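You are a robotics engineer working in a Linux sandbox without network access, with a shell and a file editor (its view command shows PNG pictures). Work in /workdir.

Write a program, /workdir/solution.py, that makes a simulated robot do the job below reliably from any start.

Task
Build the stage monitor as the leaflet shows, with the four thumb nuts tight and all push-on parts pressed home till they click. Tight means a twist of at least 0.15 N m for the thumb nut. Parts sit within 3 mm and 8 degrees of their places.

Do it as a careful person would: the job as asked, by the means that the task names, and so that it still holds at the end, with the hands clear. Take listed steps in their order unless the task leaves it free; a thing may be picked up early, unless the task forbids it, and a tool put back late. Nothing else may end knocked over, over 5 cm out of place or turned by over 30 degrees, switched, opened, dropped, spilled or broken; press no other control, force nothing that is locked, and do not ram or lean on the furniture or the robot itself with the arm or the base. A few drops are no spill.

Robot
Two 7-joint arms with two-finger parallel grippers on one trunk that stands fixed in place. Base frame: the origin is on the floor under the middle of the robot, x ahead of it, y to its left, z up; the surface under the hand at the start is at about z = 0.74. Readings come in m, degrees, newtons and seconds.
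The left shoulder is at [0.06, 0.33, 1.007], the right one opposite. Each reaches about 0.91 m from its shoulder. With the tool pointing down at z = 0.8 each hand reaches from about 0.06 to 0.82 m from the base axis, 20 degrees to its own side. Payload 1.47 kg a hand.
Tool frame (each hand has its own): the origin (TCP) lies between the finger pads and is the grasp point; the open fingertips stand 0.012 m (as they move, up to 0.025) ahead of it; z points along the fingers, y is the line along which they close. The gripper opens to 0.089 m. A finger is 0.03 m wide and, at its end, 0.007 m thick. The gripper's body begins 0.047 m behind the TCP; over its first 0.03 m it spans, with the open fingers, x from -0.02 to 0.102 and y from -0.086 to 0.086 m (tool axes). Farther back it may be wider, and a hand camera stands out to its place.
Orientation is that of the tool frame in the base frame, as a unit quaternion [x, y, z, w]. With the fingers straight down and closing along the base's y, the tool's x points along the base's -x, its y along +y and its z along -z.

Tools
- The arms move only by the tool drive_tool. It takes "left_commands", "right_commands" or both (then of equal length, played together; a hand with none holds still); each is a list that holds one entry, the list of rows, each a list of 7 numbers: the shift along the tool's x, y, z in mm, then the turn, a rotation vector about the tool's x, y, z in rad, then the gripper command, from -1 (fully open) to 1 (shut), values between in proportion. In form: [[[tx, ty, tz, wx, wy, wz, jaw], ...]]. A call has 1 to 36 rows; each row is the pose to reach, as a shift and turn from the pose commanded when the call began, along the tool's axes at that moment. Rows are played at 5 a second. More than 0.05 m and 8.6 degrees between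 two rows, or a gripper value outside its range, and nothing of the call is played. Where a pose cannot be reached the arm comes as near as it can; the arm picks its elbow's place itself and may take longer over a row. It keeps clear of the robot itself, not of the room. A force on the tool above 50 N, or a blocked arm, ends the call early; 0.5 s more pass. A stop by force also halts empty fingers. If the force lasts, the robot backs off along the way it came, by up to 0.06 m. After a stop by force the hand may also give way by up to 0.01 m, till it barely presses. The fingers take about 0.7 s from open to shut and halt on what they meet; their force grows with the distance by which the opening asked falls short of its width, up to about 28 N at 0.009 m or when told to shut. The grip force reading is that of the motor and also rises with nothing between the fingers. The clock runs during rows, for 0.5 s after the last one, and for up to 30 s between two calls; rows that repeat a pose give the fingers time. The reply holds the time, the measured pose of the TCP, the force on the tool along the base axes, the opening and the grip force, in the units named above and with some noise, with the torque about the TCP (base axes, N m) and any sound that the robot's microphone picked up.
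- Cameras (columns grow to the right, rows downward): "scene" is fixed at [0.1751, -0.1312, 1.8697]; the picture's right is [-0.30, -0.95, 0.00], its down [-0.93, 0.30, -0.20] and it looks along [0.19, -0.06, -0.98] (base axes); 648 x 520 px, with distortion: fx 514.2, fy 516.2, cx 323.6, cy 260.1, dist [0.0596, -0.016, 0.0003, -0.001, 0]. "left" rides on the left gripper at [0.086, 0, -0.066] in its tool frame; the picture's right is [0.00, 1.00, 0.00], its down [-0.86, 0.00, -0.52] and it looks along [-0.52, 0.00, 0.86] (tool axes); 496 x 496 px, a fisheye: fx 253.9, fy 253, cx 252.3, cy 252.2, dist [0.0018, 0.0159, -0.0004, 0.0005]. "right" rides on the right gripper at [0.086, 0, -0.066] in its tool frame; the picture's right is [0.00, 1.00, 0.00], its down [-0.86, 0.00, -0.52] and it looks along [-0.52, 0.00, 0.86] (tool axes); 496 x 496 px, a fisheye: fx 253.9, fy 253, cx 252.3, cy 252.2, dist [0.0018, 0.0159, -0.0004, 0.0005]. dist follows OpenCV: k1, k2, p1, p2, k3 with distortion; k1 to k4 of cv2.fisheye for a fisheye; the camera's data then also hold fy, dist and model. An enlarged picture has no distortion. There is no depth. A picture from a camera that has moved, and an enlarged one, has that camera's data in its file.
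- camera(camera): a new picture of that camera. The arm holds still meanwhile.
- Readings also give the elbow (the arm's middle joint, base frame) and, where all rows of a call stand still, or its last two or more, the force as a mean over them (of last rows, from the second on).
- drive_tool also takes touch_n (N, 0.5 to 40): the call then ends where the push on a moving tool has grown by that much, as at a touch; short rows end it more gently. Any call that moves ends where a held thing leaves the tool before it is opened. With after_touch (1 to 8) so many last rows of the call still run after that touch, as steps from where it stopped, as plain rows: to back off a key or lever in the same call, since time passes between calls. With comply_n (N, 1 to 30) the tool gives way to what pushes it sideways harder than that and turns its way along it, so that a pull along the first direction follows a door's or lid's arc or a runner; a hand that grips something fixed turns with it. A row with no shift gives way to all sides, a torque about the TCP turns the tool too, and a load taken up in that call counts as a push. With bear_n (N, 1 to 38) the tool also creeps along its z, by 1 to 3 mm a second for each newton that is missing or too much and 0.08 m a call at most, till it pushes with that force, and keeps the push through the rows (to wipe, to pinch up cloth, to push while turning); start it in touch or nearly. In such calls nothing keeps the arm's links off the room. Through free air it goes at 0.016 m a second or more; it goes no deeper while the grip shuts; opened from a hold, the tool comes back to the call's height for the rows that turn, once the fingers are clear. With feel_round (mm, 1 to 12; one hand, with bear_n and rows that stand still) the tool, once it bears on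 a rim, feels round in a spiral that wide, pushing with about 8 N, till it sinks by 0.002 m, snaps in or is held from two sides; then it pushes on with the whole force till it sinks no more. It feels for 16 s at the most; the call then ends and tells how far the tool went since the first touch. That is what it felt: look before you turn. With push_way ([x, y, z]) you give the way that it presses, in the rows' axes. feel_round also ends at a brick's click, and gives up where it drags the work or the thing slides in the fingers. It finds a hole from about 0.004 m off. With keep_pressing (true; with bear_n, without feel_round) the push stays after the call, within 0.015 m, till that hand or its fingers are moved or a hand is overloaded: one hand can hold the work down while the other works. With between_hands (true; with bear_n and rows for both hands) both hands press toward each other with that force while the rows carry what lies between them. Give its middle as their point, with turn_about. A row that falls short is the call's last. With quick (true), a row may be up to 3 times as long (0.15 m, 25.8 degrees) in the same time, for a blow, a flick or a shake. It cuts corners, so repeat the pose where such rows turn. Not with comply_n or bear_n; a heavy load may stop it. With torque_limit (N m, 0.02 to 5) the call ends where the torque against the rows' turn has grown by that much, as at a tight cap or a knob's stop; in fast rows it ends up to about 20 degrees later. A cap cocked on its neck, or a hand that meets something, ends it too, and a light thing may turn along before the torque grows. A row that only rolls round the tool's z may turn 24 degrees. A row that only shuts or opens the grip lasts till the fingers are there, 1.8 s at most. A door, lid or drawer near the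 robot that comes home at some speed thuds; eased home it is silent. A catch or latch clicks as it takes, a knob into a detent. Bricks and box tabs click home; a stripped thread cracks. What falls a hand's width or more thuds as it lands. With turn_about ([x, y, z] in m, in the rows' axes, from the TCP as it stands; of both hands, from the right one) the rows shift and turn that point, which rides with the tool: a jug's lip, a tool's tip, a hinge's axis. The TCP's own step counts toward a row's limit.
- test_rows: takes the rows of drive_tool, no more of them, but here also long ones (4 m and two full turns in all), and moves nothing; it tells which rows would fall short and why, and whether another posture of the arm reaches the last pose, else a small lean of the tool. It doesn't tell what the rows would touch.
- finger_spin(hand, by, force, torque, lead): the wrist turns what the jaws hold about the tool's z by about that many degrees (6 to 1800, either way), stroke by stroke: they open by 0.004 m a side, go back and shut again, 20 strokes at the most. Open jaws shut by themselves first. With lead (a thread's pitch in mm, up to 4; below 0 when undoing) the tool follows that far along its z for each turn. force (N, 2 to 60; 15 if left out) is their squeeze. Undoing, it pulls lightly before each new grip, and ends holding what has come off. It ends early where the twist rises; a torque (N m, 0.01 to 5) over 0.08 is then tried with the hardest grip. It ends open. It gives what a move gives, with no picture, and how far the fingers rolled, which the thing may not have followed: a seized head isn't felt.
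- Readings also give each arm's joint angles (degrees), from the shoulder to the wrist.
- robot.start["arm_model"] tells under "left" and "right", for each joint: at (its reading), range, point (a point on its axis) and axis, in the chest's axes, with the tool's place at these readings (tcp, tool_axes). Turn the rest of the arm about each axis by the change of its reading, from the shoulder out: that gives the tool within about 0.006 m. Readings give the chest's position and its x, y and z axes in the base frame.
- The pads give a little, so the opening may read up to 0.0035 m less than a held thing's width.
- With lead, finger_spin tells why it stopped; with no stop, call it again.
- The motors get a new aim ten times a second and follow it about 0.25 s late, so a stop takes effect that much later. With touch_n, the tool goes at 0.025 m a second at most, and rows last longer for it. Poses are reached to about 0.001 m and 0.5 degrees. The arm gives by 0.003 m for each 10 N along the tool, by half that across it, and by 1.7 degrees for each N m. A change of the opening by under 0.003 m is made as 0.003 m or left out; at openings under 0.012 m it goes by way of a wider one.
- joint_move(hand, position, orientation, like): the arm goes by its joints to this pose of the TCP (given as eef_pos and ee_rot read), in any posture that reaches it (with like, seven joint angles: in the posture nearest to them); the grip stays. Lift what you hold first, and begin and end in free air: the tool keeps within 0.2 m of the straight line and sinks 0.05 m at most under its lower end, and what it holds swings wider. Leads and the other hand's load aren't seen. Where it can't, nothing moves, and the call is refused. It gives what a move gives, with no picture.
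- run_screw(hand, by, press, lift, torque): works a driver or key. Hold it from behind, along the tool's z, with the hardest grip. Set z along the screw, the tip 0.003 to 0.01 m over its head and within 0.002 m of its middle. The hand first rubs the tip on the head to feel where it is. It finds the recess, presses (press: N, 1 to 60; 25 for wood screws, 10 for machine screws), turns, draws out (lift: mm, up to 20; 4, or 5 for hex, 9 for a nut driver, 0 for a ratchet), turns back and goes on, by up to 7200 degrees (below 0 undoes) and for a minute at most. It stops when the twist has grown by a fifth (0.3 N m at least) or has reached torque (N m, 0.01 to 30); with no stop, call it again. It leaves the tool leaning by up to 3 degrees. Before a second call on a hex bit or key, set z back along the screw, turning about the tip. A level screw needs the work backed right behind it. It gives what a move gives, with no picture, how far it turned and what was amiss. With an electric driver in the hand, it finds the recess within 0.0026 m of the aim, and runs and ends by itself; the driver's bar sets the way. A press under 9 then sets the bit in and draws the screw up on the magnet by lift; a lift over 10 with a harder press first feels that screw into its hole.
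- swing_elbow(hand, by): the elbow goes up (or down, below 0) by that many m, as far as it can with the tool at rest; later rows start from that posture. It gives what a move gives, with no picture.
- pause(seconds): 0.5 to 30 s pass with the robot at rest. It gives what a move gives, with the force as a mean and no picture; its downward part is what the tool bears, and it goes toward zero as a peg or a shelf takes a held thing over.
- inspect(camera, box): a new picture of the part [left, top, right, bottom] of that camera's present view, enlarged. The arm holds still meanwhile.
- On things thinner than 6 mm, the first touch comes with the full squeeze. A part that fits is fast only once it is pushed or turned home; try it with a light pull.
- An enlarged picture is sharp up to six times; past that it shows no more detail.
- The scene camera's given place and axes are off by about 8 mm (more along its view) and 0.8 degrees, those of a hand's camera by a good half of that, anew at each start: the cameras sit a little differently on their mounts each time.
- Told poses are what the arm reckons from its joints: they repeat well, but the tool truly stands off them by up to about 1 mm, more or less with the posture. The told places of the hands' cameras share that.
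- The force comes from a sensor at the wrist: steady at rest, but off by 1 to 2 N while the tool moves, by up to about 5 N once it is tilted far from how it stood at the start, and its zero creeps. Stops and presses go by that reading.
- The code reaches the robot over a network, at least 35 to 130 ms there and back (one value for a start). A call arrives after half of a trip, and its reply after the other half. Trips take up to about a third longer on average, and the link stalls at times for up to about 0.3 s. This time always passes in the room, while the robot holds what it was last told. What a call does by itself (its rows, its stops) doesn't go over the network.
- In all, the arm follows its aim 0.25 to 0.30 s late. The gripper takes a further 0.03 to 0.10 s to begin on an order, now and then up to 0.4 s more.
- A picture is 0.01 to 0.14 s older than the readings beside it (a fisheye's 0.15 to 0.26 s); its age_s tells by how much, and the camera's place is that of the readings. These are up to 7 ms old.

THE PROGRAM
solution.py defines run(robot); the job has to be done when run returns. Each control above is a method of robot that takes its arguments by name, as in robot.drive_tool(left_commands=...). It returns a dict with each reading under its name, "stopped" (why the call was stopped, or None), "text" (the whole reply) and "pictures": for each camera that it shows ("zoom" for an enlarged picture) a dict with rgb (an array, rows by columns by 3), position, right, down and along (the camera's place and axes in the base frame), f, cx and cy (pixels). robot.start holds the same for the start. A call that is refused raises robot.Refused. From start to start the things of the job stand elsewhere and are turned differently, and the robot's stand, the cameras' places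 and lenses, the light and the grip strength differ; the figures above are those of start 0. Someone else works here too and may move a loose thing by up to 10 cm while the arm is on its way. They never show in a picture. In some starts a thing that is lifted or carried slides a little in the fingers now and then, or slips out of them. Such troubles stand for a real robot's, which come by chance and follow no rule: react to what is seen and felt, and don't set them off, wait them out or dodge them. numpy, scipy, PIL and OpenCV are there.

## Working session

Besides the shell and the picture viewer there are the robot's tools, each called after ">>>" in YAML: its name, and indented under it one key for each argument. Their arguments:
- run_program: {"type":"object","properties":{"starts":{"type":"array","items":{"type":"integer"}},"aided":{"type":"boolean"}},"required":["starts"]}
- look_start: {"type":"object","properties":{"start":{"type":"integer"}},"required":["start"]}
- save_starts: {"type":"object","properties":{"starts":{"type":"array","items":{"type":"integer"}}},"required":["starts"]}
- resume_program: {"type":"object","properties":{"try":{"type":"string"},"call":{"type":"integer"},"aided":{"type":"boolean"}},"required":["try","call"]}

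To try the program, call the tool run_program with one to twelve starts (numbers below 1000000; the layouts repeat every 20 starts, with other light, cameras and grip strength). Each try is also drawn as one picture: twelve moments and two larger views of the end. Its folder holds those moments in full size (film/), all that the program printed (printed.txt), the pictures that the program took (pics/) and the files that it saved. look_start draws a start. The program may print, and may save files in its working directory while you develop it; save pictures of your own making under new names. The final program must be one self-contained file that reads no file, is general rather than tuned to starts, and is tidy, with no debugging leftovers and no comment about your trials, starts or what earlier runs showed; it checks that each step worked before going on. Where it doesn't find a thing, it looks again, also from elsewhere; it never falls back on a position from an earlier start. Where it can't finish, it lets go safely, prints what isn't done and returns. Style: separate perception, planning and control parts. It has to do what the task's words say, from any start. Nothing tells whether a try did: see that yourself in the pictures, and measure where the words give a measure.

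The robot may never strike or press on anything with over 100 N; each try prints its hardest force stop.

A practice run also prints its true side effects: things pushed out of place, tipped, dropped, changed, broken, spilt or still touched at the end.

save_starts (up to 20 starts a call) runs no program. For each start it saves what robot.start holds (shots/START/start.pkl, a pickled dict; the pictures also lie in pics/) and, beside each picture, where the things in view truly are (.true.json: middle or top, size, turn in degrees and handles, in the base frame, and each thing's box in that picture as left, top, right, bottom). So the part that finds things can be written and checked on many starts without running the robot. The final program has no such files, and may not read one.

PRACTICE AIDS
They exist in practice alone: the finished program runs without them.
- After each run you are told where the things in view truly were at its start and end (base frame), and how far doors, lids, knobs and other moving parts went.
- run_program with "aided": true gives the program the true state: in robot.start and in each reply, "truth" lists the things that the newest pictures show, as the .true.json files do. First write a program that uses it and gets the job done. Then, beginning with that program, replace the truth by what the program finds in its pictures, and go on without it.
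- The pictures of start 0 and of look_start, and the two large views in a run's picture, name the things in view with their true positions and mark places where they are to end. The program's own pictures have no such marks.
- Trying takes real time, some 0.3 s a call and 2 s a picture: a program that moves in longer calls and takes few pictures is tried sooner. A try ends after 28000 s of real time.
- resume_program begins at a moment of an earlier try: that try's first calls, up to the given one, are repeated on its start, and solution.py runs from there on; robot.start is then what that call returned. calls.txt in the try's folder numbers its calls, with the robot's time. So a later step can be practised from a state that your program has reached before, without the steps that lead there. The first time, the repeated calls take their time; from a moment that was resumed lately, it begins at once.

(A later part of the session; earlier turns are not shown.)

```bash
cd /workdir; cat src/d1_kin.py src/d2_plan.py; cat dev/probe.py dev/rv.py dev/t_plan.py dev/build.sh
```

```text
# ======================================================================================
# Planning
# ======================================================================================

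SWING_HEIGHT = CABINET_TOP + 0.08  # an empty hand stays above this when it moves by its joints
MEETING = (0.42, 0.0, 0.98)  # where one hand passes a thing to the other


class Mishap(Exception):
    """A step did not go as planned."""


class Arm:
    """The joint chain of one arm, to foresee which poses it reaches and in what posture."""

    def __init__(self, start, side):
        model = start["arm_model"][side]
        chest = Pose(start["chest position"], np.transpose(start["chest axes"]))
        self.side, self.mirror = side, 1 if side == "right" else -1
        self.rest, self.limits = np.array(model["at"]), np.array(model["range"])
        self.points, self.axes = chest(model["point"]), unit(model["axis"]) @ chest.R.T
        axes = Rotation.from_matrix(np.transpose(model["tool_axes"])).as_matrix()
        self.tool = chest @ Pose(model["tcp"], axes)
        self.shoulder = self.points[0]

    def forward(self, joints):
        """For rows of joint angles: the tool's place and axes, and each joint's point and axis."""
        R, p, points, axes = np.tile(np.eye(3), (len(joints), 1, 1)), 0, [], []
        for point, axis, angles in zip(self.points, self.axes, np.radians(joints - self.rest).T):
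            points.append(R @ point + p)
            axes.append(R @ axis)
            K = np.cross(np.eye(3), axis)
            R = R @ (np.eye(3) + np.multiply.outer(np.sin(angles), K)
                     + np.multiply.outer(1 - np.cos(angles), K @ K))
            p = points[-1] - R @ point
        return R @ self.tool.p + p, R @ self.tool.R, np.stack(points, 1), np.stack(axes, 1)

    def solve(self, places, turns, joints):
        """Joint angles near the given ones, the third kept, for rows of tool poses; else NaN."""
        joints, free, open_rows = joints.copy(), [0, 1, 3, 4, 5, 6], np.arange(len(joints))
        for _ in range(25):
            p, R, points, axes = self.forward(joints[open_rows])
            twists = Rotation.from_matrix(turns[open_rows] @ R.transpose(0, 2, 1)).as_rotvec()
            errors = np.c_[places[open_rows] - p, 0.3 * twists]
            J = np.dstack([np.cross(axes, p[:, None] - points), 0.3 * axes])[:, free]
            steps = np.degrees(np.linalg.solve(J @ J.transpose(0, 2, 1) + 1e-4 * np.eye(6),
                                               J @ errors[..., None])[..., 0])
            steps *= 25 / np.maximum(abs(steps).max(1, keepdims=True), 25)
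            joints[np.ix_(open_rows, free)] += steps
            open_rows = open_rows[np.linalg.norm(errors, axis=1) > 3e-4]
            if not len(open_rows):
                break
        joints[open_rows] = np.nan
        return wrap(joints)

    def strain(self, joints):
        """0 for an easy posture, more near the joints' limits or a straight elbow, or infinite."""
        room = np.minimum(joints - self.limits[:, 0], self.limits[:, 1] - joints)
        room[:, 3] = np.minimum(room[:, 3], (joints[:, 3] - 20) / 2)
        room = room.min(1)
        strain = np.maximum(30 - room, 0) ** 2 / 200 + abs(joints[:, 2]) / 45
        return np.where(room > 5, strain, np.inf)

    def postures(self, poses):
        """For each tool pose the easiest joint angles, and their strain."""
        swivels = np.array([0, -25, 25, -50, 50])
        places = np.repeat([pose.p for pose in poses], len(swivels), 0)
        turns = np.repeat([pose.R for pose in poses], len(swivels), 0)
        reach = places - 0.25 * turns[:, :, 2] - self.shoulder
        level = turns[:, :, 0] - turns[:, :, 2] * turns[:, 2:, 0] / (turns[:, 2:, 2] - 1.001)
        joints = np.tile([0.0, 0, 0, 110, 0, 70, 0], (len(places), 1))
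        joints[:, 2] = np.tile(swivels, len(poses))
        joints[:, 0] = self.mirror * bearing(reach.T) - joints[:, 2]
        joints[:, 6] = wrap(self.mirror * (bearing(reach.T) - bearing(level.T)))
        joints = self.solve(places, turns, joints)
        strain = self.strain(joints).reshape(len(poses), -1)
        best = np.arange(len(poses)) * len(swivels) + strain.argmin(1)
        return joints[best], strain.min(1)

    def posture(self, pose):
        joints, strain = self.postures([pose])
        return joints[0] if np.isfinite(strain[0]) else None


class Relief:
    """The height of everything on the table, on a grid of millimetres."""

    CORNER, SHAPE = np.array([0.0, -1.0]), (1500, 1000)
    MARGIN_COSTS = {1: 3.0, 3: 1.0, 5: 0.3, 9: 0.0}  # of passing things so many mm away

    def __init__(self, pieces):
        heights = np.full(self.SHAPE, TABLE, np.float32)
        for piece in sorted(pieces, key=lambda piece: piece[:, 2].max()):
            hull = cv2.convexHull(np.int32((piece[:, :2] - self.CORNER) / MM * 16))
            cv2.fillConvexPoly(heights, hull, float(piece[:, 2].max()), shift=4)
        self.heights = heights
        self.widened = {
            margin: cv2.dilate(heights, cv2.getStructuringElement(cv2.MORPH_ELLIPSE, (2 * margin + 1,) * 2))
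            for margin in self.MARGIN_COSTS}

    def cells(self, points):
        columns, rows = np.moveaxis(np.rint((points[..., :2] - self.CORNER) / MM).astype(int), -1, 0)
        return np.clip(rows, 0, self.SHAPE[0] - 1), np.clip(columns, 0, self.SHAPE[1] - 1)

    def lifts(self, poses, shape):
        """For each margin and pose, how far the shape must be lifted to be clear of everything."""
        points = np.array([pose(shape) for pose in poses])
        cells = self.cells(points)
        return np.array([(heights[cells] - points[..., 2]).max(1)
                         for heights in self.widened.values()])

    def free_spot(self, tray):
        """The point of a tray's floor that is farthest from everything in it."""
        points = tray.pose(block(range(-110, 61, 5), range(-90, 91, 5), (5,)))
        room = cv2.distanceTransform(np.uint8(self.heights < TRAY_FLOOR + 2 * MM), cv2.DIST_L2, 5)
        return points[room[self.cells(points)].argmax()]


def skin(pieces, spacing):
    """Points all over the surfaces of convex pieces, about that far apart."""
    points = []
    for piece in pieces:
        for a, b, c in piece[ConvexHull(piece, qhull_options="QJ").simplices]:
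            n = int(np.linalg.norm([b - a, c - b, a - c], axis=1).max() / spacing) + 1
            points += [a + (b - a) * i / n + (c - a) * j / n
                       for i in range(n + 1) for j in range(n + 1 - i)]
    points = np.array(points)
    return points[np.unique(np.rint(points / spacing * 1.5), axis=0, return_index=True)[1]]


@cache
def hand_shape(*gaps):
    """Points on the hand with its fingers at each of the openings."""
    fingers = [finger_pieces(gap) for gap in gaps]
    return np.vstack([skin(HAND_BODY, 0.018), *(skin(pieces[4:], 0.012) for pieces in fingers),
                      *(skin(pieces[:4], 0.007) for pieces in fingers),
                      *(piece for pieces in fingers for piece in pieces)])


@dataclass
class Grip:
    """A way to hold a thing: the tool's pose in its frame, and the opening round it."""
    tool: Pose
    gap: float
    cost: float


@dataclass
class Stance:
    """A place for the tool, which has to stay higher by lift to be clear."""
    tool: Pose
    joints: np.ndarray
    lift: float
    cost: float


@dataclass
class Move:
    side: str
    thing: Thing
    grip: Grip
    pick: Stance
    put: Stance
    cost: float

    @property
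    def aim(self):
        """The thing's pose at the end."""
        return self.put.tool @ self.pick.tool.inverse() @ self.thing.pose


def gripping(kind, axes, hold, offset=0.0, depth=None):
    """The tool's pose with the hold on its pads, offset along x and depth behind the tips."""
    on_pad = (offset, 0, fingertip(kind.width) - (kind.depth if depth is None else depth))
    return Pose(np.array(hold) * MM - axes @ on_pad, axes)


def grips(thing):
    """The ways to hold a thing as it lies, the surest first."""
    kind, found = thing.kind, []
    lying = 45 < thing.tilt < 135
    base = 90 if lying else 0 if thing.tilt < 45 else 180
    for heading, lean, side, offset, deeper, spare in itertools.product(
            kind.headings, (0, 12, -12, 25, -25, 40, 55), (1, -1) if lying else (1,),
            (0, 4, -4, 8, -8, 11, -11), (0, 4) if lying else (0, -2.5, -4.7), (10, 6)):
        if deeper >= 0 or kind.hold[:2] == (0, 0):
            tool = gripping(kind, facing(heading, lean + side * base), kind.hold,
                            offset * MM, kind.depth + deeper * MM)
            cost = (abs(lean) / (80 if lying else 12) + (offset / 11) ** 2 * (0.6 if lying else 1.5)
                    + (0.1 if deeper > 0 else deeper ** 2 / 10) + (10 - spare) * 0.2
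                    + (0.8 if side < 0 else 0))
            found.append(Grip(tool, kind.width + spare * MM, cost))
    return sorted(found, key=lambda grip: grip.cost)


def flat_grips(bar):
    """The ways to take a lying bar from above, with its legs toward the tool's -y."""
    axes = facing(bar.pose.heading)
    axes = bar.pose.R.T @ (axes if axes[:, 1] @ bar.pose.axis > 0 else turn_z(180) @ axes)
    found = [Grip(gripping(BAR, axes, (along * np.sign(axes[0, 0]), 0, BAR.hold[2]), 0, depth * MM),
                  BAR.width + spare * MM, abs(along - 22) / 25 + (7 - depth) / 4 + (10 - spare) * 0.2)
             for along in (22, 32, 42, -22, -32, -42) for depth in (7, 4, 2.5) for spare in (10, 6)]
    return sorted(found, key=lambda grip: grip.cost)


def alike(kind, pose):
    """The poses that the kind's symmetry makes the same as this one."""
    if not kind.symmetry and abs(pose.axis[2]) < 0.9:
        level = unit(np.cross(UP, pose.axis))
        pose = Pose(pose.p, np.transpose([level, np.cross(pose.axis, level), pose.axis]))
    return [pose @ Pose(R=turn_z(angle)) for angle in range(0, 360, kind.symmetry or 15)]


def stances(arm, relief, tools, shape, leeway=0.0):
    """Those of the tool's poses in which the shape is clear, if lifted by leeway at most."""
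    tools = [tool for tool in tools if abs(tool.R[2, 1]) < 0.12 and tool.axis[2] < 0.2]
    if not tools:
        return []
    lifts = np.maximum(relief.lifts(tools, shape) + 0.8 * MM, 0)
    costs = np.array([*Relief.MARGIN_COSTS.values()])[:, None] + lifts / max(leeway, MM)
    costs[lifts > leeway] = np.inf
    clear = [(tool, lifts[costs[:, k].argmin(), k], costs[:, k].min())
             for k, tool in enumerate(tools) if np.isfinite(costs[:, k].min())]
    if not clear:
        return []
    joints, strain = arm.postures([tool.shifted(UP * rise) for rise in (0, 0.07) for tool, _, _ in clear])
    strain = strain.reshape(2, -1).max(0)
    strain[~(abs(joints[:len(clear), 6] - joints[len(clear):, 6]) < 60)] = np.inf
    return [Stance(tool, q, lift, cost + load)
            for (tool, lift, cost), q, load in zip(clear, joints, strain) if np.isfinite(load)]


def sight_line(thing, grip):
    """Points between the camera and a thing that is about to be gripped, in the tool's frame."""
    hold = grip.tool.local(np.array(thing.kind.hold) * MM)
    return np.linspace(hold, LENS - (0, 0, 0.025), 16)[3:]


class Planner:
    """Chooses hands, grips and ways that keep clear of what the bench is known to hold."""

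    def __init__(self, arms, bench):
        self.arms, self.bench = arms, bench
        self.chance, self.daring = np.random.default_rng(0), 0.0

    def whim(self):
        """A random cost that grows with daring, so that a failed way is not tried over and over."""
        return self.daring * self.chance.random()

    def sides(self, point):
        """The hands in the order of their nearness to a point, each with a cost for using it."""
        near, far = ("left", "right") if self.bench.cabinet.local(point)[1] > 0 else ("right", "left")
        return (near, 0.0), (far, 2.0 if abs(self.bench.cabinet.local(point)[1]) < 0.22 else np.inf)

    def move(self, thing, goal, leeway, relief=None, bound=np.inf):
        """The cheapest way to take the thing to the goal in one grip, or None."""
        kind, best = thing.kind, None
        relief = relief or Relief(self.bench.pieces(without=thing))
        for grip in grips(thing):
            if grip.cost > bound - 0.3:
                break
            shape = hand_shape(kind.width, grip.gap)
            for side, cost in self.sides(thing.middle):
                if grip.cost + cost >= bound - 0.3:
                    break
                picks = stances(self.arms[side], relief,
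                                [pose @ grip.tool for pose in alike(kind, thing.pose)],
                                np.vstack([shape, sight_line(thing, grip)]))
                puts = picks and stances(self.arms[side], relief,
                                         [pose @ grip.tool for pose in alike(kind, goal)], shape, leeway)
                for stance in picks + puts:
                    stance.cost += self.whim()
                for pick, put in itertools.product(picks, puts):
                    total = (grip.cost + cost + pick.cost + put.cost
                             + abs(pick.joints - put.joints).max() / 400)
                    if total < bound:
                        best, bound = Move(side, thing, grip, pick, put, total), total
        return best

    def to_seat(self, thing, seat, relief=None, bound=np.inf):
        return self.move(thing, seat, thing.kind.engaged - 2 * MM, relief, bound)

    def detour(self, thing, seat):
        """A move to a free spot from which the thing is easier to take to its seat, or None."""
        kind, best, bound = thing.kind, None, np.inf
        relief = Relief(self.bench.pieces(without=thing))
        for tray in self.bench.trays.values():
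            spot = relief.free_spot(tray)
            for rest in [rest for rest in kind.rests if rest[0] < 135 and not rest[1]]:
                poses = list(resting_poses(kind, rest, spot))
                for pose in poses[::len(poses) // 8 or 1]:
                    first = self.move(thing, pose, 3 * MM, relief, min(bound, 12))
                    second = first and self.to_seat(Thing(kind, pose), seat, relief,
                                                    min(bound - first.cost, 6))
                    if second:
                        best, bound = first, first.cost + second.cost
            if best:
                return best
        return None

    def free_stance(self, side, tool):
        joints, strain = self.arms[side].postures([tool])
        return Stance(tool, joints[0], 0, strain[0])

    def relay(self, bar, seat):
        """Two moves for a lying bar: one hand holds it up, the other takes it to its seat."""
        relief = Relief(self.bench.pieces(without=bar))
        (giver, _), (taker, _) = self.sides(bar.middle)
        heading = 0 if giver == "left" else 180
        for grip in sorted(flat_grips(bar), key=lambda grip: grip.cost + self.whim()):
            picks = stances(self.arms[giver], relief, [bar.pose @ grip.tool],
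                            hand_shape(BAR.width, grip.gap))
            if not picks:
                continue
            offer = self.free_stance(giver, Pose(MEETING, facing(heading, roll=-45)))
            offered = Thing(BAR, offer.tool @ grip.tool.inverse())
            hold = (-BAR.hold[0] * np.sign(grip.tool.p[0]), 0, BAR.hold[2])
            other = Grip(gripping(BAR, facing(180 if grip.tool.R[0, 0] > 0 else 0), hold), 0.02, 0)
            take = self.free_stance(taker, offered.pose @ other.tool)
            puts = stances(self.arms[taker], relief, [pose @ other.tool for pose in alike(BAR, seat)],
                           hand_shape(BAR.width, other.gap), BAR.engaged - 2 * MM)
            if puts and np.isfinite(offer.cost + take.cost):
                put = min(puts, key=lambda put: put.cost + abs(put.joints - take.joints).max() / 400)
                return (Move(giver, bar, grip, picks[0], offer, 0),
                        Move(taker, offered, other, take, put, 0))
        return None

    def pressing(self, side, thing):
        """The best stance with the fingertips on top of a part in its seat, or None."""
        kind = thing.kind
        top = thing.pose(UP * kind.corners[:, 2].max()) + UP * fingertip(kind.press_gap)
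        found = stances(self.arms[side], Relief(self.bench.pieces()),
                        [Pose(top, facing(thing.pose.heading + h)) for h in range(0, 360, 15)],
                        hand_shape(kind.press_gap))
        return min(found, key=lambda stance: stance.cost + self.whim(), default=None)

    def route(self, side, start, joints, goal, goal_joints, shape):
        """Poses that carry the shape from start to goal, low but clear of everything between."""
        count = 3 * int(max(np.linalg.norm(goal.p - start.p) / 0.03,
                            np.linalg.norm(goal_joints - joints) / 6) + 2) + 1
        turns = self.arms[side].forward(np.linspace(joints, goal_joints, count))[1]
        turns[[0, -1]] = start.R, goal.R
        poses = [Pose(p, R) for p, R in zip(np.linspace(start.p, goal.p, count), turns)]
        pieces = [piece for piece in self.bench.pieces() if piece[:, 2].max() < 1.0]
        lifts = np.maximum(Relief(pieces).lifts(poses, shape)[-1] + 0.012, 0)
        heights = np.array([pose.p[2] for pose in poses]) + lifts
        outline_points = np.r_[np.c_[np.arange(count), heights], [[0, 0], [count - 1, 0]]]
        arch = np.sort([k for k in ConvexHull(outline_points).vertices if k < count])
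        heights = np.interp(np.arange(count), arch, heights[arch])
        corners = [start, *(pose.at_height(z) for pose, z in zip(poses[::3], heights[::3])), goal]
        return [pose for a, b in zip(corners, corners[1:]) for pose in line(a, b, 0.04)]

    def gate(self, side, pose, gap):
        """A reachable pose like this one, high enough to swing to, and its joint angles."""
        arm = self.arms[side]
        pose = pose.shifted(UP * max(SWING_HEIGHT - pose(hand_shape(gap))[:, 2].min(), 0))
        inward = unit((arm.shoulder - pose.p) * (1, 1, 0))
        poses = [pose.shifted(inward * distance) for distance in np.arange(0, 0.2, 0.025)]
        joints, strain = arm.postures(poses)
        best = np.argmin(strain + np.arange(len(poses)))
        if not np.isfinite(strain[best]):
            raise Mishap(f"the {side} hand cannot get there")
        return poses[best], joints[best]

    def parking(self, side):
        """A pose that leaves the cabinet and the far tray to the other hand, and its joint angles."""
        middle = self.bench.cabinet.p[1] if self.bench.cabinet else -0.2
        pose = Pose((0.3, middle - 0.43 * self.arms[side].mirror, 1.05), facing(180))
        return pose, self.arms[side].posture(pose)

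    def vantage(self, side, target, heading, height):
        """A pose that looks down on the target, leaning as far as reach needs, and its joints."""
        arm, R = self.arms[side], facing(heading)
        axis = np.cross(unit((target - arm.shoulder) * (1, 1, 0)), UP)
        offset = UP * (height - target[2]) - 0.02 * R[:, 0]
        leans = [turn(axis * np.radians(lean)) for lean in range(0, 41, 8)]
        poses = [Pose(target + lean @ offset, lean @ R) for lean in leans]
        joints, strain = arm.postures(poses)
        best = np.argmin(strain + np.arange(len(poses)))
        return (poses[best], joints[best]) if np.isfinite(strain[best]) else None




# ---------------------------------------------------------------- dev probes
import base64 as _b64
def _f(v,n=1): return '['+' '.join('%.*f'%(n,x) for x in v)+']'
def _pp(P): return (P.p.copy(),P.R.copy())
def _wrap(owner,name,after=None,before=None):
    f=owner[name] if isinstance(owner,dict) else getattr(owner,name)
    def g(*a,**k):
        if before: before(*a,**k)
        t=_tm.process_time();r=f(*a,**k);g.dt=_tm.process_time()-t
        if after: after(r,*a,**k)
        return r
    if isinstance(owner,dict): owner[name]=g
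    else: setattr(owner,name,g)
def _viewinit(r,v,picture,tool,gap,mount,gains):
    v.n=Logged.me.n;note('view',tool=_pp(tool),gap=gap,mount=np.array(mount),gains=np.array(gains))
_wrap(View,'__init__',_viewinit)
def _adj(r,thing,views,pivot,spread,reach):
    import sys
    who=sys._getframe(2).f_code.co_name
    if who=='refine': who=sys._getframe(3).f_code.co_name
    note('adjust',who=who,kind=thing.kind.name,views=[v.n for v in views],a=_pp(thing.pose),b=_pp(r.pose),pivot=_pp(pivot),spread=spread,reach=reach,support=r.support)
    if who in('<listcomp>','<genexpr>','identify','check','search_racks'): return
    x=pivot.inverse()@r.pose@thing.pose.inverse()@pivot
    say(who,thing.kind.name,[v.n for v in views],'s%.2f'%r.support,_f(x.p*1e3),_f(Rotation.from_matrix(x.R).as_rotvec(degrees=True)),'at',_f(r.middle*1e3),'t%.0f'%r.tilt)
_wrap(globals(),'adjust',_adj)
_wrap(globals(),'calibrate',lambda r,*a:say('calib',_f(r[0][:3]*1e3),_f(np.degrees(r[0][3:]),2),_f(r[1].p*1e3),'%.2f'%r[1].heading,_f(r[2],2)))
_wrap(globals(),'find_leaflet',lambda r,*a:say('board',[_f(p.min(0),3)+_f(p.max(0),3) for p in r]))
_wrap(Scout,'search',lambda r,s,c,kinds,centre:say('search',_f(centre,2),'missing',[k.name for k in SEARCH_ORDER if s.bench.missing(k)],'weak',['%s %.2f %s'%(t.kind.name,t.support,_f(t.middle*1e3,0)) for t in s.bench.loose if t.support<.65]))
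def _desc(m):
    return '%s %s t%.0f c%.1f(g%.1f p%.1f u%.1f) gap%.0f h%.0f/%.0f t%.0f/%.0f lift%.1f'%(m.side[0],_f(m.thing.middle*1e3,0),m.thing.tilt,m.cost,m.grip.cost,m.pick.cost,m.put.cost,m.grip.gap*1e3,m.pick.tool.heading,m.put.tool.heading,angle_between(m.pick.tool.axis,-UP),angle_between(m.put.tool.axis,-UP),m.put.lift*1e3)
_wrap(Builder,'pick',before=lambda s,m:say('PICK',_desc(m)))
def _state(s):
    b=s.bench
    return dict(cab=_pp(b.cabinet),things=[(t.kind.name,*_pp(t.pose),t.support) for t in [*b.trays.values(),*b.loose]],clutter=b.clutter,built=[(k.name,p) for k,p in b.built],
      hands={n:(h.camera.mount,h.camera.gains,h.jaw,h.parked) for n,h in s.crew.hands.items()})
def _fit(s,kind,place): say('====',kind.name,place,'call',Logged.me.n);note('state',**_state(s));Logged.me.save(False)
_wrap(Builder,'fit',before=_fit)
def _feel(r,h,goal,force,step=0): say('   feel',force,'short %.1f'%((h.pose.p[2]-goal.p[2])*1e3),'side',_f((h.pose.p-goal.p)[:2]*1e3),'T' if r else '')
_wrap(Hand,'feel',_feel)
RESUME=None
def _restore(scout):
    st=_pk.loads(_b64.b64decode(RESUME));b=scout.bench;K={k.name:k for k in [*LEAFLET_ORDER,*TRAYS.values()]}
    b.cabinet=Pose(*st['cab']);b.clutter=st['clutter'];b.built=[(K[n],p) for n,p in st['built']]
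    for n,p,R,s in st['things']:
        t=Thing(K[n],Pose(p,R),s)
        if 'tray' in n: b.trays[t.kind]=t
        else: b.loose.append(t)
    for n,(m,g,j,p) in st['hands'].items():
        h=scout.crew.hands[n];h.camera.mount,h.camera.gains,h.jaw,h.parked=m,g,j,p
    f=Builder.fit
    Builder.fit=lambda s,k,p:None if (k,p) in s.bench.built else f(s,k,p)
_gb=Scout.get_bearings
Scout.get_bearings=lambda s:_restore(s) if RESUME else _gb(s)
from data import *
from sol import *
import sol
from mont import mont
KINDS={k.name:k for k in [*LEAFLET_ORDER,*TRAYS.values(),CABINET]}
class RV(Run):
    def __init__(s,d):
        super().__init__(d if '/' in d else '/workdir/runs/'+d);s.vn={n:k for n,t,k in s.notes if t=='view'};s.adj=[(n,k) for n,t,k in s.notes if t=='adjust']
    def view(s,n,mount=None,gains=None):
        k=s.vn[n];return View(s.pic(n),Pose(*k['tool']),k['gap'],k['mount'] if mount is None else mount,k['gains'] if gains is None else gains)
    def state(s,n):
        st=[k for m,t,k in s.notes if t=='state' and m<=n][-1];return st
    def bench(s,n):
        st=s.state(n);b=Bench();b.cabinet=Pose(*st['cab']);b.clutter=st['clutter'];b.built=[(KINDS[n],p) for n,p in st['built']]
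        for n,p,R,su in st['things']:
            t=Thing(KINDS[n],Pose(p,R),su)
            if 'tray' in n: b.trays[t.kind]=t
            else: b.loose.append(t)
        return b
    def planner(s,b): return Planner({h:Arm(s.log[0][2],h) for h in('left','right')},b)
def ov(v,things,up=1):
    im=np.uint8(np.clip(v.rgb*v.gains,0,255))[...,::-1];im=cv2.resize(im,None,fx=up,fy=up)
    for t,c in things:
        for p in t.kind.looks(t.pose):
            P,_=outline(p.pieces,t.pose.local(v.camera.p),1.2e-3,p.behind)
            for u in (v.project(t.pose(P))+.5)*up-.5: cv2.circle(im,tuple(np.int32(np.clip(u,-9e3,9e3)*8)),6,c,-1,shift=3)
    return im
def showadj(r,n,who=None,up=1):
    out=[]
    for m,k in r.adj:
        if m==n and (who is None or who==k['who']):
            K=KINDS[k['kind']];out.append(ov(r.view(k['views'][-1]),[(Thing(K,Pose(*k['a'])),(0,0,255)),(Thing(K,Pose(*k['b'])),(0,255,0))],up))
    return out
def grid(ims,cols,path='/tmp/a.png',size=None):
    if size: ims=[cv2.resize(i,(size,size),interpolation=cv2.INTER_AREA) for i in ims]
    ims=list(ims)+[ims[0]*0]*(-len(ims)%cols);cv2.imwrite(path,np.vstack([np.hstack(ims[i:i+cols]) for i in range(0,len(ims),cols)]))
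from sol import *
import pickle,sys,time
np.set_printoptions(suppress=True,precision=2,linewidth=170)
KINDS={k.name:k for k in [*LEAFLET_ORDER,*TRAYS.values()]}
B=pickle.load(open('benches.pkl','rb'))
def load(k):
    p,R,things=B[k];b=Bench();b.cabinet=Pose(p,R)
    for n,p,R,s in things:
        t=Thing(KINDS[n],Pose(p,R),s)
        if 'tray' in n: b.trays[t.kind]=t
        else: b.loose.append(t)
    st=pickle.load(open('/workdir/shots/%d/start.pkl'%k,'rb'))
    return b,Planner({s:Arm(st,s) for s in('left','right')},b)
def desc(m):
    g=m.grip
    return '%s c%.1f(g%.1f p%.1f u%.1f) gap%.0f h%.0f/%.0f t%.0f/%.0f lift%.1f'%(m.side[0],m.cost,g.cost,m.pick.cost,m.put.cost,g.gap*1e3,m.pick.tool.heading,m.put.tool.heading,angle_between(m.pick.tool.axis,-UP),angle_between(m.put.tool.axis,-UP),m.put.lift*1e3)
def one(k):
    b,P=load(k);out=[];T0=time.time()
    for kind in LEAFLET_ORDER:
        for seat in kind.seats:
            goal=b.cabinet@Pose(np.array(seat)*MM)
            ts=[t for t in b.of_kind(kind) if not(kind is BAR and t.tilt>30)]
            if not ts: continue
            t0=time.time();best=None
            for t in ts:
                m=P.to_seat(t,goal,bound=best.cost if best else 8)
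                best=m or best
            tag=''
            if not best:
                best=P.detour(ts[0],goal);tag='DETOUR '
            t=best.thing if best else ts[0]
            dt=time.time()-t0
            b.loose.remove(t);f=Thing(kind,goal);b.fitted.append(f)
            pr=''
            if kind.press_gap is not None:
                s=P.pressing(best.side if best else 'right',f);pr='press %.1f'%s.cost if s else 'NOPRESS'
            if not best or best.cost>2.2 or dt>4 or tag or 'NO' in pr or V: out.append('  %s tilt%.0f %s%s %.1fs %s'%(kind.name,t.tilt,tag,desc(best) if best else 'NONE',dt,pr))
    print(k,'%.0fs\n'%(time.time()-T0)+'\n'.join(out),flush=True)
V=len(sys.argv)==2
if __name__=='__main__':
    import multiprocessing as mp
    cv2.setNumThreads(1)
    mp.Pool(2).map(one,list(map(int,sys.argv[1:])) or range(20),1)
#!/bin/bash
# usage: build.sh [extra files...]  -> solution.py with dev logging
cd /workdir; cat src/*.py "$@" dev/wrap.py > solution.py; cat src/*.py > dev/sol.py; python3 -c "import ast;ast.parse(open('solution.py').read())"
```

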